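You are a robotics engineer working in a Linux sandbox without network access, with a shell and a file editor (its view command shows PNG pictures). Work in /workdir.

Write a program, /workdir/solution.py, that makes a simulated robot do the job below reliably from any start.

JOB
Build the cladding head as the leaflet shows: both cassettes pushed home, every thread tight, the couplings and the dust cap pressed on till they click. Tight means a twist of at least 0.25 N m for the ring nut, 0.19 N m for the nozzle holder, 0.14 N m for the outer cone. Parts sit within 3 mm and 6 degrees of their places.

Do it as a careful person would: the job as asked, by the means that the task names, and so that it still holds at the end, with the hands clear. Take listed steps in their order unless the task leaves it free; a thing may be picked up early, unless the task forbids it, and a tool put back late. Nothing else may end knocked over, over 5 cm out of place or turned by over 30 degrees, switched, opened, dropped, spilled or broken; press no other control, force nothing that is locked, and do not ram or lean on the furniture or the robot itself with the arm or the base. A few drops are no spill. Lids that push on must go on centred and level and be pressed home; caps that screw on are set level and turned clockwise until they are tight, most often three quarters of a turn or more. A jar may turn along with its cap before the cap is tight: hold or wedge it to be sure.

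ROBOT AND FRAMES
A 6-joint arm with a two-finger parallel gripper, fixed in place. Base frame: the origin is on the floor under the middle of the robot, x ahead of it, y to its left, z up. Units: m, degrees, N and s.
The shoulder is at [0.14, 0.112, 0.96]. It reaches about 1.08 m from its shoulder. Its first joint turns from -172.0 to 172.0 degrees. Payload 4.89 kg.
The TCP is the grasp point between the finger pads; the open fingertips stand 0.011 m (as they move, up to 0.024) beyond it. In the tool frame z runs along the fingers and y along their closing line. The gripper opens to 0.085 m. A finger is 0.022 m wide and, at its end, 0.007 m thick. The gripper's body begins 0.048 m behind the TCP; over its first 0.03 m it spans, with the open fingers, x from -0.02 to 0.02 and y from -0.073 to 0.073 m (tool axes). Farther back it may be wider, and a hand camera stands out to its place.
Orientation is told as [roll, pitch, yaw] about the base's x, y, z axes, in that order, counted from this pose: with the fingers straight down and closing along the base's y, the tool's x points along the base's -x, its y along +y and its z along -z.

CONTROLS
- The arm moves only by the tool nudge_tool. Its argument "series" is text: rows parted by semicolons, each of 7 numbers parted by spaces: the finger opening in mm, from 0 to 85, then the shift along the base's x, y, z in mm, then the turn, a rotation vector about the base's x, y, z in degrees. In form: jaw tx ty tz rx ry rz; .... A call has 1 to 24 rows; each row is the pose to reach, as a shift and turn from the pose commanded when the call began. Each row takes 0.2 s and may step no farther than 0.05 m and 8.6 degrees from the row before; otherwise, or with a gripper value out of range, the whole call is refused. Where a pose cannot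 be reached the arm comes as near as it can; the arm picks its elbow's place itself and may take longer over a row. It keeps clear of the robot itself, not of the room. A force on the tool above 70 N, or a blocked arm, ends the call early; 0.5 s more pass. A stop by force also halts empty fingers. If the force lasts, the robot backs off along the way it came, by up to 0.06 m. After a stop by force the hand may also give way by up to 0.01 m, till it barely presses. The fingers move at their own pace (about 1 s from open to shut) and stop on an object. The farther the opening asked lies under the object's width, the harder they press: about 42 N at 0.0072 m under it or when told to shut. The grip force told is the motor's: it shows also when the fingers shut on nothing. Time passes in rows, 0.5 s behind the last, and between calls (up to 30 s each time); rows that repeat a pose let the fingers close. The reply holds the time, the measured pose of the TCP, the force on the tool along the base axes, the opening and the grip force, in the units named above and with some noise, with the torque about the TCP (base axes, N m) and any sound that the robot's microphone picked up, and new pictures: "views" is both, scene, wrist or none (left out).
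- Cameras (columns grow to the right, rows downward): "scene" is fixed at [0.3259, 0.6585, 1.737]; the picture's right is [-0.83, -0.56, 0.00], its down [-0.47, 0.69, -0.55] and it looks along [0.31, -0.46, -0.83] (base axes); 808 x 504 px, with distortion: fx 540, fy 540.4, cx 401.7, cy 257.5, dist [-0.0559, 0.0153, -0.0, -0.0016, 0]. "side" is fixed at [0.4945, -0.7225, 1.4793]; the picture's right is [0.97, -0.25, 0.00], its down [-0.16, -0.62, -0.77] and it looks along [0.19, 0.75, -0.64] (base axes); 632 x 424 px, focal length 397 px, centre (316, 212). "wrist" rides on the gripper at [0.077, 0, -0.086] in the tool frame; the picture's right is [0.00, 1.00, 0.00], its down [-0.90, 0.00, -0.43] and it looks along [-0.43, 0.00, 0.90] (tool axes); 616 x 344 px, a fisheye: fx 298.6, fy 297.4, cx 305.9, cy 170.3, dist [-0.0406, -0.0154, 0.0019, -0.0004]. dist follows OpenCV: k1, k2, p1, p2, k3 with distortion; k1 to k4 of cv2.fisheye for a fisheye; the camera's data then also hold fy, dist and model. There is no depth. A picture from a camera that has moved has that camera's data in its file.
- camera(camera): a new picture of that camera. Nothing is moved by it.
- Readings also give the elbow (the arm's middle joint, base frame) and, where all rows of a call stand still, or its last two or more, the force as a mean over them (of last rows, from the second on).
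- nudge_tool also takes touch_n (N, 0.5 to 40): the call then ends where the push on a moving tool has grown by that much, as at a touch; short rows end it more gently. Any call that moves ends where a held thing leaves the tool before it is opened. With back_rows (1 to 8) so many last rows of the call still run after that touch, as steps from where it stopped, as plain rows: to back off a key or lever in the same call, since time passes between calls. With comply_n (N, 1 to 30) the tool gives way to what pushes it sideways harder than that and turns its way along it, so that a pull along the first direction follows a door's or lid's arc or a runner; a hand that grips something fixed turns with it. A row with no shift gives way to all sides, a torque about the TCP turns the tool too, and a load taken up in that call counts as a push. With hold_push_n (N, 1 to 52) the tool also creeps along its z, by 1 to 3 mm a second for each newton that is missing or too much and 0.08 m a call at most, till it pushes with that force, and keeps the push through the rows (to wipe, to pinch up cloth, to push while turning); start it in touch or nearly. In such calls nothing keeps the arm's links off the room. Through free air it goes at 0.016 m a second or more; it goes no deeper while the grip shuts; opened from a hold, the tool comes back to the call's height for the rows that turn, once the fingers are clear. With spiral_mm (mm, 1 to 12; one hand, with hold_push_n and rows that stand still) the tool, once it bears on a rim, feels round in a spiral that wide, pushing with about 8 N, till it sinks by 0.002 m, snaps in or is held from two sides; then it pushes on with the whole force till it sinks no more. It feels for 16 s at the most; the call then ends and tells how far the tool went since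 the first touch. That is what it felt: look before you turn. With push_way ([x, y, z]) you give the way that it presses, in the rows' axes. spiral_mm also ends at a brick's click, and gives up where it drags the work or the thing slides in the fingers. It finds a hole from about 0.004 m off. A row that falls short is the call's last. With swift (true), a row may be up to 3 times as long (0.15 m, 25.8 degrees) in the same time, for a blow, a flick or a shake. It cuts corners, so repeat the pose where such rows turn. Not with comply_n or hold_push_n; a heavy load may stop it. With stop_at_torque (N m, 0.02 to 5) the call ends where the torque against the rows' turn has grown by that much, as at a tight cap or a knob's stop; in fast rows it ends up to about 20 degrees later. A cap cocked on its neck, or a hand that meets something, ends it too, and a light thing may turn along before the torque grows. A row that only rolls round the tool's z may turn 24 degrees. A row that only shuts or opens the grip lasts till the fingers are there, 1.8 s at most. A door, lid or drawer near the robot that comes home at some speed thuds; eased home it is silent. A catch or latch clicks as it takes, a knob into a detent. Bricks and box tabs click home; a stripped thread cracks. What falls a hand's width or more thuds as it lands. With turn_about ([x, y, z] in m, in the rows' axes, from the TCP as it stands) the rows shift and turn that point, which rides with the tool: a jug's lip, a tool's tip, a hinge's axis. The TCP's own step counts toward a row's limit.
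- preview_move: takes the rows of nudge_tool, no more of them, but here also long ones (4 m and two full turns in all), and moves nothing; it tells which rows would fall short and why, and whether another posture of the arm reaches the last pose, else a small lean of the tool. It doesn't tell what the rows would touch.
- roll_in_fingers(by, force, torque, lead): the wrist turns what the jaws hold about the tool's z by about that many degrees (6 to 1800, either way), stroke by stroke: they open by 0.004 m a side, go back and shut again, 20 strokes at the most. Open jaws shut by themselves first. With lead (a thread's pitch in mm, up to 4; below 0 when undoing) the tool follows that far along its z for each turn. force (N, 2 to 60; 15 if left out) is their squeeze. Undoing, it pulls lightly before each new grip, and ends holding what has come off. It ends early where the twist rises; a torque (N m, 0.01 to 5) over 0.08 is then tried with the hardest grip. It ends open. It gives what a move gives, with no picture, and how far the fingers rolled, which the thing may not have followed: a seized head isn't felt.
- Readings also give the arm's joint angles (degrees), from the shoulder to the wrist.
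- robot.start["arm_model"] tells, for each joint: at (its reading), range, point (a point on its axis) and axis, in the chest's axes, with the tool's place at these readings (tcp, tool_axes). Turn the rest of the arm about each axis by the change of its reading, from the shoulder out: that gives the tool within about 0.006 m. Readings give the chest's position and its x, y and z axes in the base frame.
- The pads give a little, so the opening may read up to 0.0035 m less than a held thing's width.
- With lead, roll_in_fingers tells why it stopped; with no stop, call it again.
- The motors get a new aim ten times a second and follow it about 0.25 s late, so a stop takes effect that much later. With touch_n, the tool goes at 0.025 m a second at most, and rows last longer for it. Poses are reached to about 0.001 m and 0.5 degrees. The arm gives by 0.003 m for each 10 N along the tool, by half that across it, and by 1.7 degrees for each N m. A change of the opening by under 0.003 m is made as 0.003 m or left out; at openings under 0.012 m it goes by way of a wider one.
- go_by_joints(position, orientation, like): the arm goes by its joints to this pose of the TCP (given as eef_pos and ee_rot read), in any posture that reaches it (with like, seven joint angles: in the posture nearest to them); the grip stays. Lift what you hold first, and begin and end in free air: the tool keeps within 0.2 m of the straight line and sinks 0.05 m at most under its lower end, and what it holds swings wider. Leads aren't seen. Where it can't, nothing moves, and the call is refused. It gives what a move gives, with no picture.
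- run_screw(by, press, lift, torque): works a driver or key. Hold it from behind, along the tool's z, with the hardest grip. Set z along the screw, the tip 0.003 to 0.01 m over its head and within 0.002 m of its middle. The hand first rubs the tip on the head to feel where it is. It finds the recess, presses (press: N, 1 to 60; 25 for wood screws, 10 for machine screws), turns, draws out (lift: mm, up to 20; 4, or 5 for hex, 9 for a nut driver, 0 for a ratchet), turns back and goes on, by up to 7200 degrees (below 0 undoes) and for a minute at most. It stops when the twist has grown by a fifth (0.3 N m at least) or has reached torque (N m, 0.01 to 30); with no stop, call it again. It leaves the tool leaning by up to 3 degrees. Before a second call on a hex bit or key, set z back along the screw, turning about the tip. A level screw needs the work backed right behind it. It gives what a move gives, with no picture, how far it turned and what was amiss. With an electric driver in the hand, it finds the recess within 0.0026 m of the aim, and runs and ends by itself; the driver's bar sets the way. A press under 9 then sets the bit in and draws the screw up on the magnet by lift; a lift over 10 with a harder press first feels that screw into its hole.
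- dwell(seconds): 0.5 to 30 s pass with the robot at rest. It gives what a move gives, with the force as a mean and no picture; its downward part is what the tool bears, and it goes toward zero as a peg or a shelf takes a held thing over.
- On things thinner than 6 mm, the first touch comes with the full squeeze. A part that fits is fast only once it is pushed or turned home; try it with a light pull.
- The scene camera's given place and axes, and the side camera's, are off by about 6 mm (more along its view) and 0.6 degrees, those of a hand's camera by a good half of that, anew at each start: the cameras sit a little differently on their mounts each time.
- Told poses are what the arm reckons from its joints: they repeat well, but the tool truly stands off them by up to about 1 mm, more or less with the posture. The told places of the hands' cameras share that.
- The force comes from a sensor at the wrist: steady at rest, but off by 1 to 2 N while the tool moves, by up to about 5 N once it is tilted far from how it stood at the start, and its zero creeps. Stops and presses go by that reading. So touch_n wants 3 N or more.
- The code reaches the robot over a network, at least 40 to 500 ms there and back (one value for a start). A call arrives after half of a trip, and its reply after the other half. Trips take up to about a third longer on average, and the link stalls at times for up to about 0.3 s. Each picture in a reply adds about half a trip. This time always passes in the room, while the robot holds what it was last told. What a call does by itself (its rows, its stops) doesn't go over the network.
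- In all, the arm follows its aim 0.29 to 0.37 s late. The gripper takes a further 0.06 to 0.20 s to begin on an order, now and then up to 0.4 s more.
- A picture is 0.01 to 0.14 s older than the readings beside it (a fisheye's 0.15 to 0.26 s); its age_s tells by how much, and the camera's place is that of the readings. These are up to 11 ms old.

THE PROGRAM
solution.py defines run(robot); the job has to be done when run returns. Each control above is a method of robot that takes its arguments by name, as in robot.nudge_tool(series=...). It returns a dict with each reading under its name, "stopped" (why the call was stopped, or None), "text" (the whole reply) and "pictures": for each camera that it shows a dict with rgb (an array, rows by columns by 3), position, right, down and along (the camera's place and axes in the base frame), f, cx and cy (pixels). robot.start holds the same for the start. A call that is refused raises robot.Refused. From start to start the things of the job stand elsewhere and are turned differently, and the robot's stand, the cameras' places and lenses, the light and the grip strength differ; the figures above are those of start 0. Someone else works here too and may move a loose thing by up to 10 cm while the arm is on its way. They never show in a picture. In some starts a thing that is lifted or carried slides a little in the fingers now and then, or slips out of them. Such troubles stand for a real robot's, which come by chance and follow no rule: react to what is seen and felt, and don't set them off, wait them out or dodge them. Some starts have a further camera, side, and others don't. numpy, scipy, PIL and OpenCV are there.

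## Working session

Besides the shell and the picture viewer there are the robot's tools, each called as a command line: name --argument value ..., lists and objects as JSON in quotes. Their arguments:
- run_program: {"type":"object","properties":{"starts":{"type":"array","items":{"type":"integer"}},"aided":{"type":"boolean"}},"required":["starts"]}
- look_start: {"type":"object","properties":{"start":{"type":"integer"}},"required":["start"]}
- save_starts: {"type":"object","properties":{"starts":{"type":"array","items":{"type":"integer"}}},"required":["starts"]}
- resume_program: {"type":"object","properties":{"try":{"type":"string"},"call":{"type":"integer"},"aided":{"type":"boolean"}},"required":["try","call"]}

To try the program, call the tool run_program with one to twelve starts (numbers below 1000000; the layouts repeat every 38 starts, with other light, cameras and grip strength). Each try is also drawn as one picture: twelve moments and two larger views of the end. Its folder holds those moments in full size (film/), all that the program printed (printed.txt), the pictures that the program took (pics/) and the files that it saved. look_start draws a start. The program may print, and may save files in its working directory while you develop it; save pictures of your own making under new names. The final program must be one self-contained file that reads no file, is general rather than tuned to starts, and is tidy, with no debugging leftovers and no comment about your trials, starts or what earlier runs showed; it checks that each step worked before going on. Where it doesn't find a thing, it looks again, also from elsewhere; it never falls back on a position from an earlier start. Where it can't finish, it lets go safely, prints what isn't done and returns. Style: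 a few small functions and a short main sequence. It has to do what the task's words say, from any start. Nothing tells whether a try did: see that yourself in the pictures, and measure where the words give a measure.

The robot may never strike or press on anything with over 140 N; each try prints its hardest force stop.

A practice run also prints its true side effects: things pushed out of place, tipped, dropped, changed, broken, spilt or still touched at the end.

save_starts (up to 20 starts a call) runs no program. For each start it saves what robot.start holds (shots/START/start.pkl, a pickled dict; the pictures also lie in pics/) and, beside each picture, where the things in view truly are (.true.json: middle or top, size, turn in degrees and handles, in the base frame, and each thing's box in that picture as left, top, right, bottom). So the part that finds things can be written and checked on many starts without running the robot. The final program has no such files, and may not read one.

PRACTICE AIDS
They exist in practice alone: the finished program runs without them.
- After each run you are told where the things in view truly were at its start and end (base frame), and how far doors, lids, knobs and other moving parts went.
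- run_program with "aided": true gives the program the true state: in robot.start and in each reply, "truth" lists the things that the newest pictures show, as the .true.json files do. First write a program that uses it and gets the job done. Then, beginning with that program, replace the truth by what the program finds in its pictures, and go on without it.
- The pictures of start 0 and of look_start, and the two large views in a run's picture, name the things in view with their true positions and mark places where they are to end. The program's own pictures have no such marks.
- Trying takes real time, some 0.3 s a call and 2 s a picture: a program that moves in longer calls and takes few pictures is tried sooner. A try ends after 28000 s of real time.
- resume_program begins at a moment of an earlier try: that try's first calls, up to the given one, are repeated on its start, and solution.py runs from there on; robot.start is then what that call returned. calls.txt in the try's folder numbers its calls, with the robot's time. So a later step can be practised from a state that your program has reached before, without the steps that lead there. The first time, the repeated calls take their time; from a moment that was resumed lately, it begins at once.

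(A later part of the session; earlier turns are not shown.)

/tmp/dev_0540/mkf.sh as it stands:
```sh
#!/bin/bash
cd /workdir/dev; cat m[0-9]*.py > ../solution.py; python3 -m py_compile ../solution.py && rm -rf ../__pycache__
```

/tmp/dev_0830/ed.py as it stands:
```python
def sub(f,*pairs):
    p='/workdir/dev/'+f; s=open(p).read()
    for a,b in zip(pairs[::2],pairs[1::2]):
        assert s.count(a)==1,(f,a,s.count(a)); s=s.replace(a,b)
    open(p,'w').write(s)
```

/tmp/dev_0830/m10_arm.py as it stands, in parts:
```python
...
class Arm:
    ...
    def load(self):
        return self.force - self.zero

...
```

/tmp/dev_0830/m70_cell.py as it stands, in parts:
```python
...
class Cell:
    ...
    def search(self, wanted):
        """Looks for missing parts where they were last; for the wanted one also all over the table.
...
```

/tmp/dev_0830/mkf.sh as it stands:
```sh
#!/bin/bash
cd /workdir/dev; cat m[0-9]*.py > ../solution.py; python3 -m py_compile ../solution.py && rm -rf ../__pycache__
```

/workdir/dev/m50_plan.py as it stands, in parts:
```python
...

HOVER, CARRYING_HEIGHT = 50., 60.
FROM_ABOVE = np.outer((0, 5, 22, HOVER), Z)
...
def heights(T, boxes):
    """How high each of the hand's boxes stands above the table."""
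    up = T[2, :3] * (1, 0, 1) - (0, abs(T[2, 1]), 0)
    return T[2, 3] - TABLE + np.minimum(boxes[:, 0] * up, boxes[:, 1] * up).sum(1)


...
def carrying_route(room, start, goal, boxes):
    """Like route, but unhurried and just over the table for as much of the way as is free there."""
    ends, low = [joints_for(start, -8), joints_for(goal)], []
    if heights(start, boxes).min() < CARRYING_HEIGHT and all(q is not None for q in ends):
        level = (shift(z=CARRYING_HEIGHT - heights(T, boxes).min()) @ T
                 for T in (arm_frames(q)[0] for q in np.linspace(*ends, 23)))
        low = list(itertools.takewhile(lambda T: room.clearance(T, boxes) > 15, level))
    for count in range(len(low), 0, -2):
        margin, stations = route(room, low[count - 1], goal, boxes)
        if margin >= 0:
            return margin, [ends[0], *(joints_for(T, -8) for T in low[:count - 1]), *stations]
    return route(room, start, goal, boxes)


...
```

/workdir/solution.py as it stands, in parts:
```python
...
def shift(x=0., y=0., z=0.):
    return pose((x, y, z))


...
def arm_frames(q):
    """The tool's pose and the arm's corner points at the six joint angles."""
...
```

run_program --starts '[38013,38017,38019,38020,38021,38025]'

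```text
start 38013: the program ran to its end; ended at 1547 s after 394 calls; force stops 0; side effects: none; picture: runs/041_start38013/film.png
truly, at the start (base frame, m): lens cassette middle [0.901, 0.256, 0.747], turned 109.0 degrees; window cassette middle [0.648, 0.223, 0.747], turned 17.0 degrees; insulator ring middle [0.67, 0.782, 0.745], turned 155.0 degrees; cooling jacket middle [0.764, 0.405, 0.751], turned -122.0 degrees; spacer ring middle [0.804, 0.506, 0.745], turned -77.0 degrees; jet carrier middle [0.671, 0.579, 0.755], turned 21.0 degrees; gas diffuser middle [0.908, 0.48, 0.745], turned -171.0 degrees; inner cone middle [0.641, -0.203, 0.758], turned 94.0 degrees; powder jet middle [0.937, -0.069, 0.764], turned 111.0 degrees; powder jet middle [0.693, -0.049, 0.764], turned 175.0 degrees; powder jet middle [0.708, -0.197, 0.764], turned -101.0 degrees; powder jet middle [0.65, -0.071, 0.764], turned 115.0 degrees; blue coupling middle [0.944, 0.013, 0.748], turned 178.0 degrees; red coupling middle [0.879, 0.001, 0.748], turned -148.0 degrees; green coupling middle [0.699, 0.044, 0.748], turned 145.0 degrees; ring nut middle [0.871, 0.073, 0.747], turned -137.0 degrees
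truly, at the end (base frame, m): lens cassette middle [0.752, 0.25, 0.765], turned -90.0 degrees; window cassette middle [0.752, 0.251, 0.789], turned -90.0 degrees; insulator ring middle [0.775, 0.251, 0.811], turned -160.0 degrees; cooling jacket middle [0.775, 0.251, 0.827], turned 88.0 degrees; spacer ring middle [0.775, 0.251, 0.843], turned -107.0 degrees; jet carrier middle [0.775, 0.251, 0.863], turned 0.0 degrees; gas diffuser middle [0.775, 0.25, 0.877], turned -156.0 degrees; inner cone middle [0.775, 0.25, 0.936], turned 138.0 degrees; powder jet middle [0.81, 0.216, 0.883], turned 157.0 degrees; powder jet middle [0.74, 0.285, 0.883], turned 146.0 degrees; powder jet middle [0.74, 0.216, 0.883], turned -27.0 degrees; powder jet middle [0.81, 0.286, 0.883], turned 173.0 degrees; blue coupling middle [0.755, 0.312, 0.813], turned 124.0 degrees; red coupling middle [0.795, 0.313, 0.813], turned 72.0 degrees; green coupling middle [0.775, 0.188, 0.813], turned -61.0 degrees; ring nut middle [0.775, 0.25, 0.889], turned -148.0 degrees
The cladding head is built.

start 38017: the program ran to its end; ended at 1390 s after 396 calls; force stops 0; side effects: none; picture: runs/041_start38017/film.png
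truly, at the start (base frame, m): lens cassette middle [0.671, 0.478, 0.747], turned 176.0 degrees; window cassette middle [0.635, 0.144, 0.747], turned 14.0 degrees; insulator ring middle [0.741, 0.722, 0.745], turned -104.0 degrees; cooling jacket middle [0.7, 0.616, 0.751], turned 155.0 degrees; spacer ring middle [0.593, 0.463, 0.745], turned 103.0 degrees; jet carrier middle [0.837, 0.593, 0.755], turned 16.0 degrees; gas diffuser middle [0.787, 0.439, 0.745], turned -93.0 degrees; inner cone middle [0.688, -0.143, 0.758], turned -112.0 degrees; powder jet middle [0.665, 0.037, 0.764], turned -83.0 degrees; powder jet middle [0.932, 0.17, 0.764], turned -53.0 degrees; powder jet middle [0.785, -0.165, 0.764], turned -62.0 degrees; powder jet middle [0.717, 0.071, 0.764], turned 91.0 degrees; blue coupling middle [0.879, 0.114, 0.748], turned -67.0 degrees; red coupling middle [0.972, 0.256, 0.748], turned -40.0 degrees; green coupling middle [1.061, -0.097, 0.748], turned 77.0 degrees; ring nut middle [0.754, 0.147, 0.747], turned 57.0 degrees
truly, at the end (base frame, m): lens cassette middle [0.802, 0.3, 0.765], turned -90.0 degrees; window cassette middle [0.801, 0.3, 0.789], turned -90.0 degrees; insulator ring middle [0.825, 0.301, 0.811], turned -68.0 degrees; cooling jacket middle [0.825, 0.301, 0.827], turned 157.0 degrees; spacer ring middle [0.825, 0.301, 0.843], turned 87.0 degrees; jet carrier middle [0.825, 0.3, 0.863], turned 0.0 degrees; gas diffuser middle [0.825, 0.3, 0.877], turned -138.0 degrees; inner cone middle [0.825, 0.3, 0.936], turned -67.0 degrees; powder jet middle [0.79, 0.335, 0.883], turned -114.0 degrees; powder jet middle [0.86, 0.335, 0.883], turned 83.0 degrees; powder jet middle [0.79, 0.265, 0.883], turned 11.0 degrees; powder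 jet middle [0.86, 0.265, 0.883], turned 46.0 degrees; blue coupling middle [0.805, 0.362, 0.813], turned -157.0 degrees; red coupling middle [0.845, 0.362, 0.813], turned 165.0 degrees; green coupling middle [0.825, 0.238, 0.813], turned -5.0 degrees; ring nut middle [0.825, 0.3, 0.889], turned 49.0 degrees
The cladding head is built.

start 38019: the program ran to its end; ended at 1351 s after 396 calls; force stops 0; side effects: none; picture: runs/041_start38019/film.png
truly, at the start (base frame, m): lens cassette middle [0.852, 0.41, 0.747], turned 125.0 degrees; window cassette middle [0.569, 0.116, 0.747], turned -144.0 degrees; insulator ring middle [0.611, 0.462, 0.745], turned -151.0 degrees; cooling jacket middle [0.646, 0.783, 0.751], turned -170.0 degrees; spacer ring middle [0.583, 0.561, 0.745], turned 16.0 degrees; jet carrier middle [0.737, 0.553, 0.755], turned -177.0 degrees; gas diffuser middle [0.848, 0.546, 0.745], turned -95.0 degrees; inner cone middle [0.639, 0.136, 0.758], turned -44.0 degrees; powder jet middle [0.567, -0.065, 0.764], turned 16.0 degrees; powder jet middle [0.886, -0.059, 0.764], turned -133.0 degrees; powder jet middle [0.912, 0.078, 0.764], turned 63.0 degrees; powder jet middle [0.723, 0.056, 0.764], turned 85.0 degrees; blue coupling middle [0.888, -0.154, 0.748], turned 55.0 degrees; red coupling middle [0.802, 0.071, 0.748], turned 62.0 degrees; green coupling middle [0.851, 0.242, 0.748], turned -28.0 degrees; ring nut middle [0.642, -0.04, 0.747], turned -12.0 degrees
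truly, at the end (base frame, m): lens cassette middle [0.751, 0.251, 0.765], turned -90.0 degrees; window cassette middle [0.752, 0.251, 0.789], turned -90.0 degrees; insulator ring middle [0.775, 0.25, 0.811], turned 135.0 degrees; cooling jacket middle [0.775, 0.251, 0.827], turned -126.0 degrees; spacer ring middle [0.775, 0.25, 0.843], turned 1.0 degrees; jet carrier middle [0.775, 0.251, 0.863], turned 180.0 degrees; gas diffuser middle [0.775, 0.25, 0.877], turned -110.0 degrees; inner cone middle [0.775, 0.25, 0.936], turned -34.0 degrees; powder jet middle [0.74, 0.215, 0.883], turned 92.0 degrees; powder jet middle [0.81, 0.216, 0.883], turned -162.0 degrees; powder jet middle [0.74, 0.285, 0.883], turned 19.0 degrees; powder jet middle [0.81, 0.285, 0.883], turned 130.0 degrees; blue coupling middle [0.755, 0.312, 0.813], turned 97.0 degrees; red coupling middle [0.795, 0.312, 0.813], turned 118.0 degrees; green coupling middle [0.775, 0.188, 0.813], turned 176.0 degrees; ring nut middle [0.775, 0.25, 0.889], turned -3.0 degrees
The cladding head is built.

start 38020: the program ran to its end; ended at 1360 s after 384 calls; force stops 0; side effects: none; picture: runs/041_start38020/film.png
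truly, at the start (base frame, m): lens cassette middle [0.83, 0.619, 0.747], turned 166.0 degrees; window cassette middle [0.48, 0.318, 0.747], turned 177.0 degrees; insulator ring middle [0.548, 0.455, 0.745], turned 58.0 degrees; cooling jacket middle [0.51, 0.599, 0.751], turned -22.0 degrees; spacer ring middle [0.57, 0.816, 0.745], turned -7.0 degrees; jet carrier middle [0.652, 0.614, 0.755], turned 135.0 degrees; gas diffuser middle [0.696, 0.445, 0.745], turned -1.0 degrees; inner cone middle [0.568, -0.184, 0.758], turned -135.0 degrees; powder jet middle [0.793, -0.07, 0.764], turned 172.0 degrees; powder jet middle [0.482, -0.195, 0.764], turned 35.0 degrees; powder jet middle [0.473, -0.032, 0.764], turned 28.0 degrees; powder jet middle [0.526, -0.067, 0.764], turned -169.0 degrees; blue coupling middle [0.768, -0.012, 0.748], turned -91.0 degrees; red coupling middle [0.481, -0.08, 0.748], turned 95.0 degrees; green coupling middle [0.75, 0.138, 0.748], turned 1.0 degrees; ring nut middle [0.75, 0.311, 0.747], turned 138.0 degrees
truly, at the end (base frame, m): lens cassette middle [0.652, 0.3, 0.765], turned -90.0 degrees; window cassette middle [0.651, 0.3, 0.789], turned -90.0 degrees; insulator ring middle [0.675, 0.3, 0.811], turned 43.0 degrees; cooling jacket middle [0.675, 0.3, 0.827], turned -23.0 degrees; spacer ring middle [0.675, 0.3, 0.843], turned -37.0 degrees; jet carrier middle [0.675, 0.3, 0.863], turned 90.0 degrees; gas diffuser middle [0.675, 0.3, 0.877], turned -32.0 degrees; powder jet middle [0.64, 0.265, 0.883], turned -127.0 degrees; powder jet middle [0.71, 0.265, 0.883], turned 35.0 degrees; powder jet middle [0.71, 0.335, 0.883], turned 103.0 degrees; powder jet middle [0.64, 0.335, 0.883], turned 177.0 degrees; blue coupling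 middle [0.655, 0.362, 0.813], turned 84.0 degrees; red coupling middle [0.695, 0.362, 0.813], turned 87.0 degrees; green coupling middle [0.675, 0.238, 0.813], turned -21.0 degrees; ring nut middle [0.675, 0.3, 0.889], turned 133.0 degrees; nozzle holder middle [0.675, 0.3, 0.912], turned -43.0 degrees
The cladding head is built.

start 38021: the program ran to its end; ended at 1305 s after 379 calls; force stops 0; side effects: none; picture: runs/041_start38021/film.png
truly, at the start (base frame, m): lens cassette middle [0.591, 0.44, 0.747], turned 96.0 degrees; window cassette middle [0.89, -0.07, 0.747], turned -11.0 degrees; insulator ring middle [0.592, 0.268, 0.745], turned 114.0 degrees; cooling jacket middle [0.617, 0.53, 0.751], turned -129.0 degrees; spacer ring middle [0.717, 0.625, 0.745], turned -173.0 degrees; jet carrier middle [0.774, 0.476, 0.755], turned -92.0 degrees; gas diffuser middle [0.75, 0.342, 0.745], turned -146.0 degrees; inner cone middle [0.685, -0.002, 0.758], turned -42.0 degrees; powder jet middle [0.668, -0.043, 0.764], turned -86.0 degrees; powder jet middle [0.78, 0.057, 0.764], turned -93.0 degrees; powder jet middle [0.879, -0.186, 0.764], turned 59.0 degrees; powder jet middle [0.882, 0.078, 0.764], turned 41.0 degrees; blue coupling middle [0.704, -0.088, 0.748], turned -86.0 degrees; red coupling middle [0.641, 0.087, 0.748], turned 72.0 degrees; green coupling middle [0.686, 0.107, 0.748], turned 93.0 degrees; ring nut middle [0.661, 0.183, 0.747], turned -19.0 degrees
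truly, at the end (base frame, m): lens cassette middle [0.751, 0.2, 0.765], turned -90.0 degrees; window cassette middle [0.752, 0.2, 0.789], turned -90.0 degrees; insulator ring middle [0.775, 0.2, 0.811], turned 54.0 degrees; cooling jacket middle [0.775, 0.201, 0.827], turned -158.0 degrees; spacer ring middle [0.774, 0.2, 0.843], turned 142.0 degrees; jet carrier middle [0.775, 0.2, 0.863], turned -90.0 degrees; gas diffuser middle [0.775, 0.2, 0.877], turned 169.0 degrees; inner cone middle [0.775, 0.2, 0.936], turned -43.0 degrees; powder jet middle [0.74, 0.235, 0.883], turned -117.0 degrees; powder jet middle [0.81, 0.166, 0.883], turned -138.0 degrees; powder jet middle [0.74, 0.165, 0.883], turned 120.0 degrees; powder jet middle [0.81, 0.235, 0.883], turned 87.0 degrees; blue coupling middle [0.755, 0.263, 0.813], turned 37.0 degrees; red coupling middle [0.795, 0.262, 0.813], turned 96.0 degrees; green coupling middle [0.775, 0.139, 0.813], turned -51.0 degrees; ring nut middle [0.775, 0.2, 0.889], turned -28.0 degrees
The cladding head is built.

start 38025: the program ran to its end; ended at 1494 s after 372 calls; force stops 0; side effects: none; picture: runs/041_start38025/film.png
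truly, at the start (base frame, m): lens cassette middle [0.615, 0.422, 0.747], turned -43.0 degrees; window cassette middle [0.554, -0.113, 0.747], turned -22.0 degrees; insulator ring middle [0.742, 0.412, 0.745], turned 4.0 degrees; cooling jacket middle [0.867, 0.396, 0.751], turned 91.0 degrees; spacer ring middle [0.63, 0.558, 0.745], turned -66.0 degrees; jet carrier middle [0.912, 0.565, 0.755], turned 143.0 degrees; gas diffuser middle [0.757, 0.516, 0.745], turned -102.0 degrees; inner cone middle [0.644, -0.141, 0.758], turned 10.0 degrees; powder jet middle [0.838, 0.003, 0.764], turned -167.0 degrees; powder jet middle [0.626, -0.081, 0.764], turned 10.0 degrees; powder jet middle [0.604, 0.178, 0.764], turned -45.0 degrees; powder jet middle [0.674, 0.085, 0.764], turned 156.0 degrees; blue coupling middle [0.646, 0.133, 0.748], turned 0.0 degrees; red coupling middle [0.863, 0.165, 0.748], turned 32.0 degrees; green coupling middle [0.697, -0.151, 0.748], turned -104.0 degrees; ring nut middle [0.643, 0.275, 0.747], turned 27.0 degrees
truly, at the end (base frame, m): lens cassette middle [0.751, 0.2, 0.765], turned -90.0 degrees; window cassette middle [0.752, 0.2, 0.789], turned -90.0 degrees; insulator ring middle [0.775, 0.2, 0.811], turned -12.0 degrees; cooling jacket middle [0.775, 0.2, 0.827], turned 122.0 degrees; spacer ring middle [0.775, 0.2, 0.843], turned -96.0 degrees; jet carrier middle [0.775, 0.2, 0.863], turned 90.0 degrees; gas diffuser middle [0.775, 0.2, 0.877], turned -132.0 degrees; inner cone middle [0.775, 0.2, 0.936], turned 49.0 degrees; powder jet middle [0.74, 0.235, 0.883], turned 164.0 degrees; powder jet middle [0.74, 0.165, 0.883], turned 72.0 degrees; powder jet middle [0.809, 0.166, 0.883], turned -90.0 degrees; powder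 jet middle [0.81, 0.234, 0.883], turned -160.0 degrees; blue coupling middle [0.755, 0.262, 0.813], turned 174.0 degrees; red coupling middle [0.795, 0.262, 0.813], turned 102.0 degrees; green coupling middle [0.775, 0.138, 0.813], turned -8.0 degrees; ring nut middle [0.775, 0.2, 0.889], turned -10.0 degrees
The cladding head is built.
```

run_program --starts '[76026,76027,76029,76031,76032,76034]'

```text
start 76026: the program ran to its end; ended at 1480 s after 383 calls; force stops 0; side effects: none; picture: runs/042_start76026/film.png
truly, at the start (base frame, m): lens cassette middle [0.672, 0.167, 0.747], turned 90.0 degrees; window cassette middle [0.859, 0.053, 0.747], turned 151.0 degrees; insulator ring middle [0.653, 0.37, 0.745], turned -165.0 degrees; cooling jacket middle [0.895, 0.333, 0.751], turned 41.0 degrees; spacer ring middle [0.556, 0.403, 0.745], turned 70.0 degrees; jet carrier middle [0.78, 0.673, 0.755], turned -162.0 degrees; gas diffuser middle [0.633, 0.463, 0.745], turned 168.0 degrees; inner cone middle [0.612, 0.009, 0.758], turned -54.0 degrees; powder jet middle [0.543, -0.2, 0.764], turned -57.0 degrees; powder jet middle [0.699, -0.181, 0.764], turned -94.0 degrees; powder jet middle [0.884, -0.041, 0.764], turned -55.0 degrees; powder jet middle [0.69, -0.007, 0.764], turned 150.0 degrees; blue coupling middle [0.567, 0.011, 0.748], turned 109.0 degrees; red coupling middle [0.656, -0.115, 0.748], turned 86.0 degrees; green coupling middle [0.922, 0.163, 0.748], turned -132.0 degrees; ring nut middle [0.579, 0.128, 0.747], turned 111.0 degrees
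truly, at the end (base frame, m): lens cassette middle [0.752, 0.2, 0.765], turned -90.0 degrees; window cassette middle [0.752, 0.2, 0.789], turned -90.0 degrees; insulator ring middle [0.775, 0.201, 0.811], turned 134.0 degrees; cooling jacket middle [0.775, 0.2, 0.827], turned 72.0 degrees; spacer ring middle [0.775, 0.201, 0.843], turned 40.0 degrees; jet carrier middle [0.775, 0.201, 0.863], turned -180.0 degrees; gas diffuser middle [0.775, 0.2, 0.877], turned 141.0 degrees; inner cone middle [0.775, 0.2, 0.936], turned -25.0 degrees; powder jet middle [0.74, 0.235, 0.883], turned -74.0 degrees; powder jet middle [0.81, 0.166, 0.883], turned -110.0 degrees; powder jet middle [0.74, 0.166, 0.883], turned 4.0 degrees; powder jet middle [0.81, 0.235, 0.883], turned -151.0 degrees; blue coupling middle [0.755, 0.262, 0.813], turned 90.0 degrees; red coupling middle [0.795, 0.262, 0.813], turned 96.0 degrees; green coupling middle [0.775, 0.138, 0.813], turned -51.0 degrees; ring nut middle [0.775, 0.2, 0.889], turned 90.0 degrees
The cladding head is built.

start 76027: the program ran to its end; ended at 1272 s after 362 calls; force stops 0; side effects: none; picture: runs/042_start76027/film.png
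truly, at the start (base frame, m): lens cassette middle [0.613, 0.301, 0.747], turned -168.0 degrees; window cassette middle [0.716, -0.144, 0.747], turned -162.0 degrees; insulator ring middle [0.655, 0.201, 0.745], turned -84.0 degrees; cooling jacket middle [0.831, 0.383, 0.751], turned -140.0 degrees; spacer ring middle [0.725, 0.574, 0.745], turned 179.0 degrees; jet carrier middle [0.618, 0.486, 0.755], turned -4.0 degrees; gas diffuser middle [0.808, 0.538, 0.745], turned -166.0 degrees; inner cone middle [0.837, 0.059, 0.758], turned -154.0 degrees; powder jet middle [0.941, 0.152, 0.764], turned -6.0 degrees; powder jet middle [0.921, -0.115, 0.764], turned 109.0 degrees; powder jet middle [0.709, 0.139, 0.764], turned 167.0 degrees; powder jet middle [0.97, -0.104, 0.764], turned 8.0 degrees; blue coupling middle [0.631, -0.167, 0.748], turned -102.0 degrees; red coupling middle [0.909, 0.098, 0.748], turned -87.0 degrees; green coupling middle [0.728, 0.038, 0.748], turned -80.0 degrees; ring nut middle [0.716, 0.345, 0.747], turned 19.0 degrees
truly, at the end (base frame, m): lens cassette middle [0.801, 0.201, 0.765], turned -90.0 degrees; window cassette middle [0.802, 0.2, 0.789], turned -90.0 degrees; insulator ring middle [0.825, 0.2, 0.811], turned -130.0 degrees; cooling jacket middle [0.825, 0.201, 0.827], turned -141.0 degrees; spacer ring middle [0.825, 0.2, 0.843], turned 149.0 degrees; jet carrier middle [0.825, 0.201, 0.863], turned 0.0 degrees; gas diffuser middle [0.825, 0.201, 0.877], turned 156.0 degrees; inner cone middle [0.825, 0.2, 0.936], turned -142.0 degrees; powder jet middle [0.86, 0.235, 0.883], turned -95.0 degrees; powder jet middle [0.79, 0.165, 0.883], turned 169.0 degrees; powder jet middle [0.79, 0.236, 0.883], turned 122.0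 degrees; powder jet middle [0.86, 0.166, 0.883], turned 97.0 degrees; blue coupling middle [0.805, 0.262, 0.813], turned 89.0 degrees; red coupling middle [0.845, 0.262, 0.813], turned 143.0 degrees; green coupling middle [0.825, 0.138, 0.813], turned -73.0 degrees; ring nut middle [0.825, 0.2, 0.889], turned -17.0 degrees
The cladding head is built.

start 76029: the program ran to its end; ended at 1623 s after 413 calls; force stops 0; side effects: none; picture: runs/042_start76029/film.png
truly, at the start (base frame, m): lens cassette middle [0.526, 0.519, 0.747], turned -76.0 degrees; window cassette middle [0.47, 0.384, 0.747], turned -16.0 degrees; insulator ring middle [0.563, 0.622, 0.745], turned 85.0 degrees; cooling jacket middle [0.671, 0.492, 0.751], turned 40.0 degrees; spacer ring middle [0.503, 0.758, 0.745], turned -19.0 degrees; jet carrier middle [0.676, 0.823, 0.755], turned 48.0 degrees; gas diffuser middle [0.783, 0.564, 0.745], turned -66.0 degrees; inner cone middle [0.513, 0.229, 0.758], turned 51.0 degrees; powder jet middle [0.497, 0.169, 0.764], turned -133.0 degrees; powder jet middle [0.577, -0.029, 0.764], turned -97.0 degrees; powder jet middle [0.568, 0.302, 0.764], turned 120.0 degrees; powder jet middle [0.566, 0.197, 0.764], turned -166.0 degrees; blue coupling middle [0.811, 0.199, 0.748], turned 111.0 degrees; red coupling middle [0.549, 0.135, 0.748], turned 96.0 degrees; green coupling middle [0.837, 0.363, 0.748], turned 29.0 degrees; ring nut middle [0.693, 0.218, 0.747], turned -48.0 degrees
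truly, at the end (base frame, m): lens cassette middle [0.651, 0.35, 0.765], turned -90.0 degrees; window cassette middle [0.652, 0.35, 0.789], turned -90.0 degrees; insulator ring middle [0.675, 0.35, 0.811], turned 97.0 degrees; cooling jacket middle [0.675, 0.35, 0.827], turned -51.0 degrees; spacer ring middle [0.675, 0.35, 0.843], turned -104.0 degrees; jet carrier middle [0.675, 0.351, 0.863], turned 0.0 degrees; gas diffuser middle [0.675, 0.35, 0.877], turned -81.0 degrees; inner cone middle [0.675, 0.351, 0.936], turned 50.0 degrees; powder jet middle [0.71, 0.315, 0.883], turned -172.0 degrees; powder jet middle [0.64, 0.385, 0.883], turned -125.0 degrees; powder jet middle [0.71, 0.385, 0.883], turned 122.0 degrees; powder jet middle [0.64, 0.316, 0.883], turned 169.0 degrees; blue coupling middle [0.655, 0.412, 0.813], turned 95.0 degrees; red coupling middle [0.695, 0.413, 0.813], turned 104.0 degrees; green coupling middle [0.675, 0.289, 0.813], turned -48.0 degrees; ring nut middle [0.675, 0.35, 0.889], turned -132.0 degrees
The cladding head is built.

start 76031: the program ran to its end; ended at 1391 s after 395 calls; force stops 0; side effects: none; picture: runs/042_start76031/film.png
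truly, at the start (base frame, m): lens cassette middle [0.546, 0.152, 0.747], turned -3.0 degrees; window cassette middle [0.857, 0.027, 0.747], turned 53.0 degrees; insulator ring middle [0.744, 0.447, 0.745], turned 9.0 degrees; cooling jacket middle [0.548, 0.333, 0.751], turned -122.0 degrees; spacer ring middle [0.545, 0.453, 0.745], turned -145.0 degrees; jet carrier middle [0.663, 0.584, 0.755], turned 78.0 degrees; gas diffuser middle [0.628, 0.483, 0.745], turned 81.0 degrees; inner cone middle [0.432, 0.061, 0.758], turned 124.0 degrees; powder jet middle [0.783, 0.007, 0.764], turned 84.0 degrees; powder jet middle [0.489, 0.063, 0.764], turned -19.0 degrees; powder jet middle [0.588, -0.037, 0.764], turned -92.0 degrees; powder jet middle [0.665, 0.166, 0.764], turned 22.0 degrees; blue coupling middle [0.61, 0.162, 0.748], turned 154.0 degrees; red coupling middle [0.697, 0.106, 0.748], turned -178.0 degrees; green coupling middle [0.752, 0.356, 0.748], turned -30.0 degrees; ring nut middle [0.462, 0.431, 0.747], turned 104.0 degrees
truly, at the end (base frame, m): lens cassette middle [0.652, 0.3, 0.765], turned -90.0 degrees; window cassette middle [0.652, 0.3, 0.789], turned -90.0 degrees; insulator ring middle [0.675, 0.3, 0.811], turned -80.0 degrees; cooling jacket middle [0.675, 0.3, 0.827], turned -106.0 degrees; spacer ring middle [0.675, 0.3, 0.843], turned -158.0 degrees; jet carrier middle [0.675, 0.3, 0.863], turned 90.0 degrees; gas diffuser middle [0.675, 0.3, 0.877], turned 66.0 degrees; inner cone middle [0.675, 0.3, 0.936], turned 156.0 degrees; powder jet middle [0.64, 0.266, 0.883], turned 145.0 degrees; powder jet middle [0.709, 0.265, 0.883], turned -49.0 degrees; powder jet middle [0.64, 0.335, 0.883], turned -123.0 degrees; powder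 jet middle [0.71, 0.335, 0.883], turned 21.0 degrees; blue coupling middle [0.655, 0.362, 0.813], turned 97.0 degrees; red coupling middle [0.695, 0.362, 0.813], turned 164.0 degrees; green coupling middle [0.675, 0.238, 0.813], turned -41.0 degrees; ring nut middle [0.675, 0.3, 0.889], turned 63.0 degrees
The cladding head is built.

start 76032: the program ran to its end; ended at 1414 s after 377 calls; force stops 0; side effects: ch jet on the floor; picture: runs/042_start76032/film.png
truly, at the start (base frame, m): lens cassette middle [0.611, 0.2, 0.747], turned 3.0 degrees; window cassette middle [0.731, -0.306, 0.747], turned -90.0 degrees; insulator ring middle [0.691, 0.337, 0.745], turned 26.0 degrees; cooling jacket middle [0.557, 0.02, 0.751], turned 161.0 degrees; spacer ring middle [0.863, 0.109, 0.745], turned 45.0 degrees; jet carrier middle [0.72, 0.223, 0.755], turned -98.0 degrees; gas diffuser middle [0.649, -0.027, 0.745], turned 99.0 degrees; inner cone middle [0.535, -0.627, 0.758], turned 70.0 degrees; powder jet middle [0.586, -0.156, 0.764], turned -117.0 degrees; powder jet middle [0.533, -0.529, 0.764], turned 95.0 degrees; powder jet middle [0.585, -0.561, 0.764], turned 152.0 degrees; powder jet middle [0.747, -0.446, 0.764], turned -103.0 degrees; blue coupling middle [0.782, -0.521, 0.748], turned 130.0 degrees; red coupling middle [0.64, -0.638, 0.748], turned 156.0 degrees; green coupling middle [0.437, -0.334, 0.748], turned -170.0 degrees; ring nut middle [0.545, -0.266, 0.747], turned 9.0 degrees
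truly, at the end (base frame, m): lens cassette middle [0.651, -0.15, 0.765], turned -90.0 degrees; window cassette middle [0.652, -0.15, 0.789], turned -90.0 degrees; insulator ring middle [0.675, -0.15, 0.811], turned -20.0 degrees; cooling jacket middle [0.675, -0.149, 0.827], turned 147.0 degrees; spacer ring middle [0.675, -0.15, 0.843], turned 16.0 degrees; jet carrier middle [0.675, -0.15, 0.863], turned -90.0 degrees; gas diffuser middle [0.675, -0.15, 0.877], turned 159.0 degrees; inner cone middle [0.675, -0.15, 0.936], turned 114.0 degrees; powder jet middle [0.735, 0.065, 0.764], turned -82.0 degrees; powder jet middle [0.434, -0.396, 0.007], turned -148.0 degrees; powder jet middle [0.585, -0.561, 0.764], turned 152.0 degrees; powder jet middle [0.747, -0.446, 0.764], turned -103.0 degrees; blue coupling middle [0.655, -0.088, 0.813], turned 101.0 degrees; red coupling middle [0.695, -0.088, 0.813], turned 64.0 degrees; green coupling middle [0.675, -0.212, 0.813], turned -70.0 degrees; ring nut middle [0.675, -0.15, 0.889], turned 1.0 degrees
Stopped: the powder jet was not found. Not done: powder jet, powder jet, powder jet, powder jet, dust cap.

start 76034: the program ran to its end; ended at 1369 s after 386 calls; force stops 0; side effects: none; picture: runs/042_start76034/film.png
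truly, at the start (base frame, m): lens cassette middle [0.936, 0.386, 0.747], turned -55.0 degrees; window cassette middle [0.644, -0.024, 0.747], turned 107.0 degrees; insulator ring middle [0.793, 0.47, 0.745], turned -123.0 degrees; cooling jacket middle [0.925, 0.502, 0.751], turned -124.0 degrees; spacer ring middle [0.698, 0.472, 0.745], turned 31.0 degrees; jet carrier middle [0.834, 0.633, 0.755], turned 124.0 degrees; gas diffuser middle [0.935, 0.201, 0.745], turned 179.0 degrees; inner cone middle [0.653, -0.195, 0.758], turned -113.0 degrees; powder jet middle [0.961, 0.066, 0.764], turned -170.0 degrees; powder jet middle [0.864, 0.048, 0.764], turned -170.0 degrees; powder jet middle [0.62, -0.13, 0.764], turned 143.0 degrees; powder jet middle [0.751, -0.197, 0.764], turned -93.0 degrees; blue coupling middle [0.728, -0.028, 0.748], turned -104.0 degrees; red coupling middle [0.942, 0.111, 0.748], turned 126.0 degrees; green coupling middle [0.699, 0.236, 0.748], turned -172.0 degrees; ring nut middle [0.677, 0.587, 0.747], turned -98.0 degrees
truly, at the end (base frame, m): lens cassette middle [0.802, 0.25, 0.765], turned -90.0 degrees; window cassette middle [0.801, 0.25, 0.789], turned -90.0 degrees; insulator ring middle [0.825, 0.25, 0.811], turned -123.0 degrees; cooling jacket middle [0.825, 0.25, 0.827], turned -120.0 degrees; spacer ring middle [0.825, 0.25, 0.843], turned 16.0 degrees; jet carrier middle [0.825, 0.25, 0.863], turned 90.0 degrees; gas diffuser middle [0.825, 0.25, 0.877], turned 164.0 degrees; inner cone middle [0.825, 0.25, 0.936], turned -68.0 degrees; powder jet middle [0.86, 0.216, 0.883], turned -110.0 degrees; powder jet middle [0.86, 0.285, 0.883], turned -125.0 degrees; powder jet middle [0.79, 0.285, 0.883], turned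 128.0 degrees; powder jet middle [0.79, 0.215, 0.883], turned -19.0 degrees; blue coupling middle [0.805, 0.312, 0.813], turned 107.0 degrees; red coupling middle [0.845, 0.312, 0.813], turned 138.0 degrees; green coupling middle [0.825, 0.188, 0.813], turned -69.0 degrees; ring nut middle [0.825, 0.25, 0.889], turned -135.0 degrees
The cladding head is built.
```

```bash
cd /workdir; python3 - <<'E'
import json,glob,re,numpy as np
R='runs/042_start76032'
calls=[l.split() for l in open(R+'/calls.txt')]
t=[0]+[float(c[1]) for c in calls]
print([ int(c[0]) for c in calls if c[3]!='nudge_tool'])
print(' '.join('%d:%.1f'%(n,t[n]-t[n-1]) for n in range(285,len(t))))
out=[]
for f in sorted(glob.glob(R+'/pics/*_wrist.json')):
    j=json.load(open(f)); n=int(re.findall(r'(\d+)_wrist',f)[0])
    p=np.array(j['position']); r,d,a=(np.array(j[k]) for k in ('right','down','along'))
    z=-.43*d+.9*a; x=-.9*d-.43*a
    tcp=(p-.077*x+.086*z)*1000
    out.append('%d:(%d %d %d)'%(n,*tcp))
print(' '.join(out[-58:]))
E
```

```text
[232, 234, 236, 238, 240, 266, 268, 270, 310, 312, 314]
285:1.3 286:2.2 287:6.1 288:1.2 289:1.9 290:2.4 291:1.5 292:1.4 293:1.5 294:5.7 295:2.0 296:1.9 297:3.9 298:1.4 299:2.3 300:4.2 301:2.0 302:2.1 303:1.6 304:1.3 305:1.4 306:5.6 307:1.5 308:1.7 309:4.2 310:54.6 311:1.6 312:38.3 313:1.5 314:13.1 315:1.5 316:1.4 317:2.3 318:5.9 319:1.9 320:2.2 321:1.7 322:1.2 323:1.3 324:2.6 325:1.4 326:4.8 327:3.9 328:3.9 329:4.0 330:3.3 331:3.3 332:3.3 333:3.1 334:5.7 335:1.0 336:5.5 337:3.6 338:3.7 339:3.7 340:3.6 341:11.1 342:5.1 343:2.7 344:3.6 345:4.6 346:3.3 347:3.3 348:3.3 349:3.1 350:5.8 351:0.9 352:4.9 353:3.7 354:3.6 355:3.7 356:3.7 357:11.2 358:4.3 359:2.8 360:3.5 361:5.7 362:3.3 363:3.3 364:3.3 365:3.1 366:5.8 367:1.1 368:5.7 369:3.7 370:3.7 371:3.6 372:3.8 373:11.7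 374:4.7 375:2.7 376:3.6 377:4.3
299:(658 166 817) 306:(674 -149 961) 320:(673 -148 965) 321:(533 -625 822) 327:(673 -148 982) 333:(672 -149 990) 335:(559 -78 816) 343:(673 170 813) 347:(673 170 813) 348:(661 167 816) 355:(674 -149 998) 366:(673 -148 993) 368:(529 -523 833) 376:(641 -345 925) 377:(584 -366 925) 378:(585 -426 925) 379:(499 -602 992) 380:(499 -338 993) 381:(498 -69 992) 382:(499 196 993) 383:(738 197 992) 385:(720 -563 992) 386:(682 -131 1010) 387:(661 -132 1010) 389:(654 -153 1010) 390:(669 -168 1010) 391:(689 -161 1010) 393:(729 -108 970) 394:(721 -98 969) 395:(698 -93 970) 396:(499 -494 993) 397:(499 -229 992) 398:(499 40 992) 399:(498 305 993) 400:(738 305 992) 402:(739 -493 993) 403:(689 -136 1010) 404:(670 -129 1010) 406:(654 -144 1009) 407:(661 -164 1010) 408:(682 -167 1010) 410:(728 -107 970) 411:(722 -98 969) 412:(698 -93 970) 413:(479 -548 993) 414:(479 -283 992) 415:(479 -13 992) 416:(479 251 993) 417:(718 251 992) 419:(720 -549 993) 420:(687 -133 1010) 421:(665 -130 1010) 422:(653 -148 1010) 424:(665 -167 1010) 425:(686 -163 1010) 427:(728 -108 970) 428:(722 -98 969) 429:(699 -93 970)
```

View /workdir/runs/042_start76032/film.png

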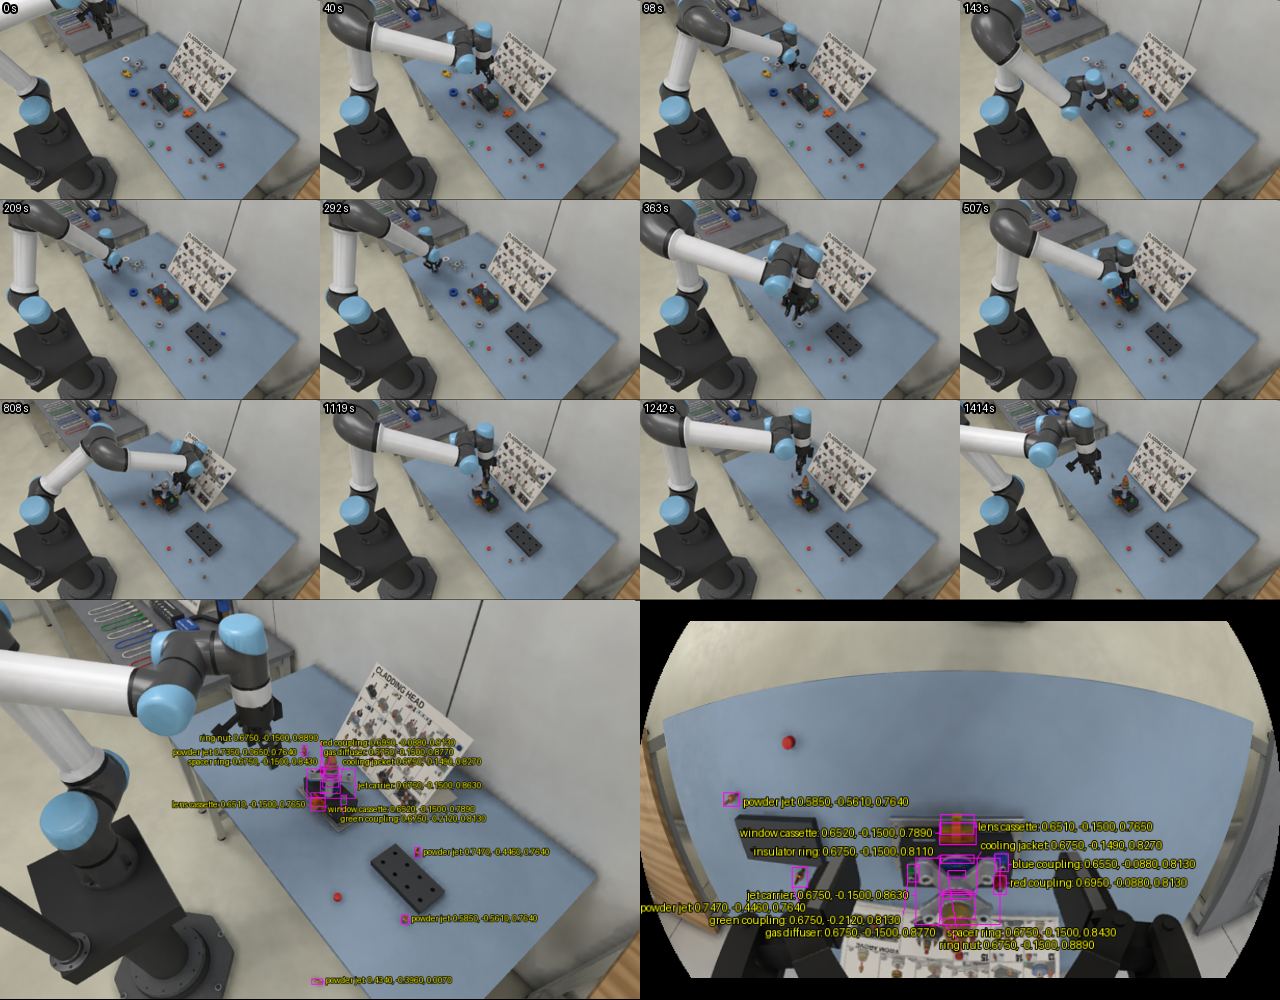

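```bash
cd /workdir; cat dev/dstat.py; python3 dev/dstat.py 'runs/0[234][0-9]_*' 0 2>&1 | grep -v "031_" | awk '{print}' | tail -75 | cut -c1-130
```

```text
import glob,re,sys,numpy as np
for f in sorted(glob.glob('/workdir/runs/'+sys.argv[1]+'/trace.txt')):
    L=open(f).read().split('\n'); m=[l for l in L if l.startswith('SURVEY')]
    if not m: continue
    body=np.array(re.search(r'body \[(.*?)\]',m[0])[1].split(),float)
    for i,l in enumerate(L):
        t=re.search(r"TROUBLE Trouble\('the (.*) (slipped out|did not come along)",l)
        if not t: continue
        j=max(k for k in range(i) if ' p [' in L[k]); p=np.array(re.search(r' p \[(.*?)\]',L[j])[1].split(),float); n=re.search(r'\[(\d+)\]',L[j])[1]
        nxt=next((x for x in L[i:i+400] if x.startswith(' PLAN') or 'GAVE' in x or x.startswith('==')),''); 
        s=[x for x in L[i:i+L[i:].index(nxt)] if 'SEARCHED '+t[1] in x and 'None' not in x] if nxt else []
        q=re.search(r'\((\S+) (\S+) (\S+) (t\d+)',s[-1]) if s else None
        if p[2]-740>float(sys.argv[2]): print(f.split('/')[3][:11],n,t[1][-12:],'own' if 'DROPPED' in L[i-1] else 'thud' if 'thud' in L[j]+L[min(i+2,len(L)-1)] else '','h %.0f r %.0f'%(p[2]-740,np.hypot(*(p-body[:3])[:2])),'-> %.0f away z%.0f %s'%(np.hypot(float(q[1])-p[0],float(q[2])-p[1]),float(q[3])-740,q[4]) if q else nxt[:20])
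```

```bash
cd /workdir; for g in '02[3-9]_*' '030_*' '03[2-6]_*' '040_*'; do python3 dev/dstat.py "$g" 0; done | cut -c1-100 > /tmp/drops.txt; wc -l /tmp/drops.txt; grep -v " own " /tmp/drops.txt | sed 's/_start/_/; s/ away//' | awk '{for(i=1;i<=NF;i++) if($i=="h") print $(i+1), $0}' | sort -n | cut -d' ' -f2- | paste - - | column -t -s$'\t' | cut -c1-150
```

```text
73 /tmp/drops.txtbash: column: command not found
```

```bash
cd /workdir; grep -v " own " /tmp/drops.txt | sed 's/_start/_/; s/ away//' | awk '{for(i=1;i<=NF;i++) if($i=="h") print $(i+1), $0}' | sort -n | cut -d' ' -f2,4- | paste - - | cut -c1-150
```

```text
025_36 oling jacket  h 75 r 355 -> 9 z11 t0	029_25 ring nut  h 75 r 124 -> 2 z7 t0
030_27 outer cone  h 75 r 373 -> 1 z18 t0	025_5 outer cone  h 76 r 348 -> 24 z12 t110
026_12 ozzle holder  h 76 r 540 -> 55 z17 t90	026_12 dow cassette  h 77 r 334 -> 34 z8 t0
030_27 lue coupling  h 77 r 402 -> 15 z8 t90	033_44 dow cassette  h 77 r 213 -> 34 z8 t0
030_32 powder jet  h 78 r 223 -> 5 z7 t90	034_50 ens cassette  h 78 r 338 -> 39 z8 t0
040_49 een coupling  h 79 r 257 -> 12 z8 t90	033_43 een coupling  h 80 r 415 -> 21 z8 t90
036_68 ens cassette  h 80 r 488 -> 16 z8 t0	030_27 red coupling  h 81 r 612 -> 6 z8 t90
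040_75 ens cassette  h 81 r 193 -> 35 z8 t0	026_12 ring nut  h 84 r 247 -> 38 z7 t0
030_32 powder jet  h 84 r 177 -> 68 z7 t90	032_1 ring nut  h 84 r 268 -> 41 z7 t0
034_45 jet carrier  h 85 r 345 -> 5 z15 t0	036_68 ring nut  h 85 r 243 -> 31 z7 t0
040_49 jet carrier  h 85 r 170 -> 1 z20 t6	033_42 outer cone  h 86 r 471 -> 64 z18 t0
040_82 outer cone  h 86 r 156 -> 57 z12 t110	029_17 jet carrier  h 87 r 293 -> 1 z15 t0
033_43 dust cap  h 87 r 170 -> 31 z7 t0	028_20 powder jet  h 92 r 389 -> 26 z7 t90
033_42 powder jet  h 92 r 144 -> 22 z7 t90	025_2 powder jet  h 93 r 374 -> 5 z24 t0
030_32 powder jet  h 93 r 308 -> 33 z7 t90	025_3 dow cassette  h 94 r 255 -> 92 z8 t0
025_36 dow cassette  h 94 r 218 -> 43 z8 t0	033_43 powder jet  h 94 r 223 -> 51 z7 t90
025_5 powder jet  h 100 r 132 -> 46 z24 t0	030_27 lue coupling  h 102 r 251 -> 55 z8 t90
030_29 ens cassette  h 102 r 210 -> 38 z8 t0	032_10 ens cassette  h 102 r 246 -> 32 z8 t0
033_41 ens cassette  h 102 r 352 -> 94 z8 t0	040_82 powder jet  h 102 r 124 -> 21 z7 t90
036_71 powder jet  h 103 r 170 -> 35 z7 t90	033_43 een coupling thud h 104 r 379 -> 53 z8 t90
025_30 red coupling  h 106 r 406 -> 100 z8 t90	030_34 outer cone  h 108 r 221 -> 70 z18 t0
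025_3 dow cassette  h 110 r 153 -> 34 z8 t0	028_17 sulator ring  h 110 r 257 -> 40 z5 t0
033_42 sulator ring  h 110 r 214 -> 35 z5 t0	028_19 jet carrier  h 114 r 307 -> 47 z15 t0
023_30 oling jacket thud h 130 r 372 -> 98 z11 t0	023_6 dow cassette thud h 130 r 179 -> 50 z8 t0
030_34 jet carrier thud h 131 r 211 -> 39 z15 t0	036_68 jet carrier  h 131 r 342 -> 20 z15 t0
040_82 powder jet  h 135 r 123 -> 5 z7 t90	040_75 gas diffuser  h 146 r 310 -> 29 z5 t0
030_32 powder jet thud h 152 r 224 -> 15 z7 t90	028_17 red coupling thud h 185 r 72 -> 56 z8 t90
030_32 powder jet thud h 193 r 389 -> 68 z7 t90	034_53 ring nut  h 202 r 104 -> 2 z7 t0
028_17 sulator ring thud h 210 r 3 	033_43 spacer ring thud h 227 r 147 -> 3 z5 t0
029_25 ring nut  h 245 r 121 -> 15 z7 t0	023_30 gas diffuser thud h 248 r 2 
030_29 spacer ring thud h 248 r 132 -> 8 z5 t0	040_82 sulator ring thud h 248 r 45 -> 152 z5 t0
026_12 sulator ring thud h 249 r 130 -> 32 z5 t0	023_6 spacer ring thud h 250 r 441 -> 64 z5 t0
025_3 dow cassette  h 250 r 146 -> 125 z8 t0	026_12 gas diffuser thud h 250 r 135 -> 11 z5 t0
029_17 inner cone thud h 250 r 100 -> 58 z7 t106	034_50 sulator ring thud h 250 r 54 -> 105 z5 t0
028_17 ens cassette thud h 252 r 525 -> 376 z8 t180	023_6 inner cone thud h 256 r 164 -> 55 z7 t106
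033_41 ozzle holder thud h 256 r 112 -> 36 z14 t180	028_19 outer cone thud h 306 r 106 -> 29 z12 t110
028_19 powder jet thud h 311 r 117 -> 59 z7 t90	
```

```bash
cd /workdir; python3 - <<'E'
import glob,re,numpy as np
for f in sorted(glob.glob('runs/0[234]*/trace.txt')):
    if '/031_' in f: continue
    L=open(f).read().split('\n')
    rk=next((re.search(r'rack \((\S+) (\S+) \S+ t\S+ h(\S+)\)',l) for l in L if 'rack (' in l),None)
    if not rk: continue
    c=np.array([float(rk[1]),float(rk[2])]); a=np.radians(float(rk[3])); R=np.array([[np.cos(a),np.sin(a)],[-np.sin(a),np.cos(a)]])
    for i,l in enumerate(L):
        t=re.search(r"TROUBLE Trouble\('the (.*) (slipped out|did not come along)",l)
        if not t: continue
        j=max(k for k in range(i) if ' p [' in L[k]); p=np.array(re.search(r' p \[(.*?)\]',L[j])[1].split(),float)
        loc=R@(p[:2]-c); d=np.maximum(abs(loc)-(46,92),0)
        if np.linalg.norm(d)<30:
            s=[x for x in L[i:i+60] if 'SEARCHED '+t[1] in x and 'None' not in x]
            q=re.search(r'\((\S+) (\S+) (\S+) (t\d+)',s[0]) if s else None
            print(f.split('/')[1],t[1],loc.round(),'h',round(p[2]-740),q and (round(np.hypot(float(q[1])-p[0],float(q[2])-p[1])),q[3],q[4]))
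E
python3 - <<'E'
import cv2,numpy as np
ims=[]
for n in (368,376,377,379):
    im=cv2.imread(f'/workdir/runs/042_start76032/pics/{n:03d}_wrist.png')
    cv2.putText(im,str(n),(5,20),0,.7,(0,255,255),2); ims.append(im)
cv2.imwrite('/workdir/v/a.png',np.vstack([np.hstack(ims[i:i+2]) for i in (0,2)]))
E
```

```text
025_start30 red coupling [ 50. -72.] h 106 (100, '747.9', 't90')
030_start32 powder jet [75. 32.] h 93 (33, '747.1', 't90')
```

View /workdir/v/a.png

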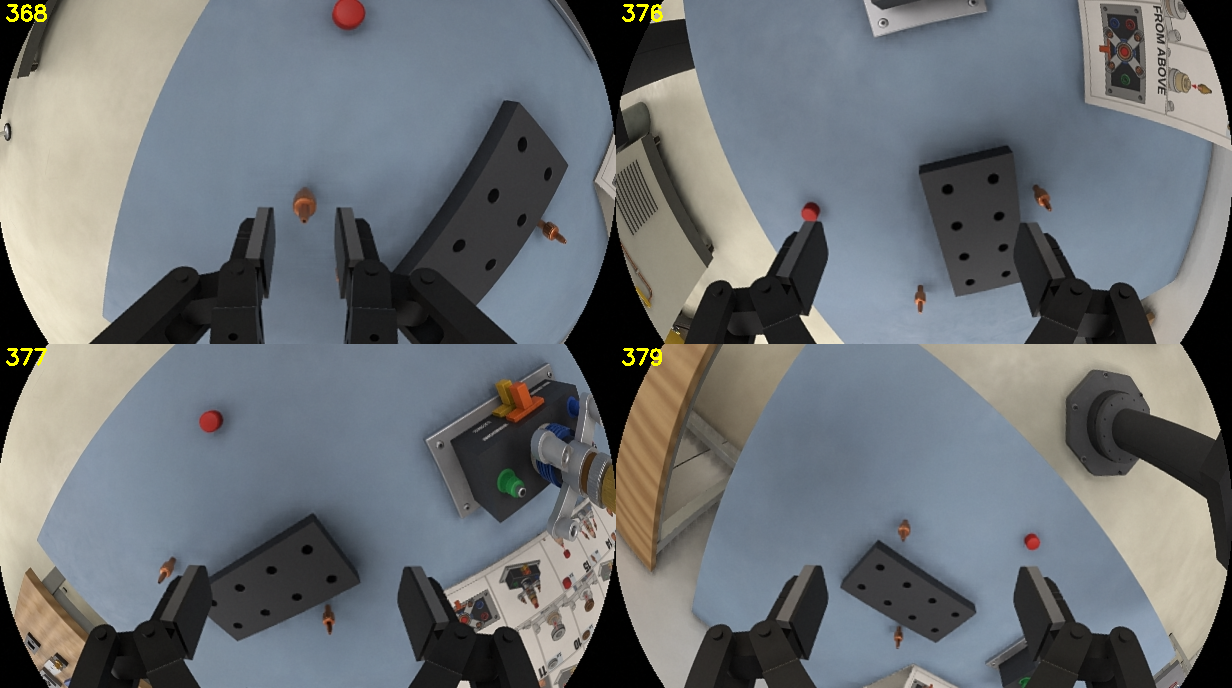

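```bash
cd /workdir; python3 - <<'E'
exec(open('/workdir/dev/ed.py').read())
sub('m50_plan.py','HOVER, CARRYING_HEIGHT = 50., 60.','HOVER, CARRYING_HEIGHT, CARRYING_STEP = 50., 60., 20.',
'''    """Like route, but unhurried and just over the table for as much of the way as is free there."""''',
'''    """Like route, but at a steady pace just over the table for as much of the way as is free there."""''',
'''        level = (shift(z=CARRYING_HEIGHT - heights(T, boxes).min()) @ T
                 for T in (arm_frames(q)[0] for q in np.linspace(*ends, 23)))''',
'''        postures = np.linspace(*ends, 2 + int(norm((goal - start)[:2, 3]) / CARRYING_STEP))
        level = (shift(z=CARRYING_HEIGHT - heights(T, boxes).min()) @ T for T, _ in map(arm_frames, postures))''')
E
dev/mkf.sh; grep -n -A14 "^def carrying_route" solution.py; awk 'length>120' solution.py | wc -l; md5sum solution.py; cp solution.py /tmp/final_1030.py
```

```text
717:def carrying_route(room, start, goal, boxes):
718-    """Like route, but at a steady pace just over the table for as much of the way as is free there."""
719-    ends, low = [joints_for(start, -8), joints_for(goal)], []
720-    if heights(start, boxes).min() < CARRYING_HEIGHT and all(q is not None for q in ends):
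721-        postures = np.linspace(*ends, 2 + int(norm((goal - start)[:2, 3]) / CARRYING_STEP))
722-        level = (shift(z=CARRYING_HEIGHT - heights(T, boxes).min()) @ T for T, _ in map(arm_frames, postures))
723-        low = list(itertools.takewhile(lambda T: room.clearance(T, boxes) > 15, level))
724-    for count in range(len(low), 0, -2):
725-        margin, stations = route(room, low[count - 1], goal, boxes)
726-        if margin >= 0:
727-            return margin, [ends[0], *(joints_for(T, -8) for T in low[:count - 1]), *stations]
728-    return route(room, start, goal, boxes)
729-
730-
731-# ---------------------------------------------------------------- choosing a grasp
0
ad62151dd42942b540797d029e1b61db  solution.py
```

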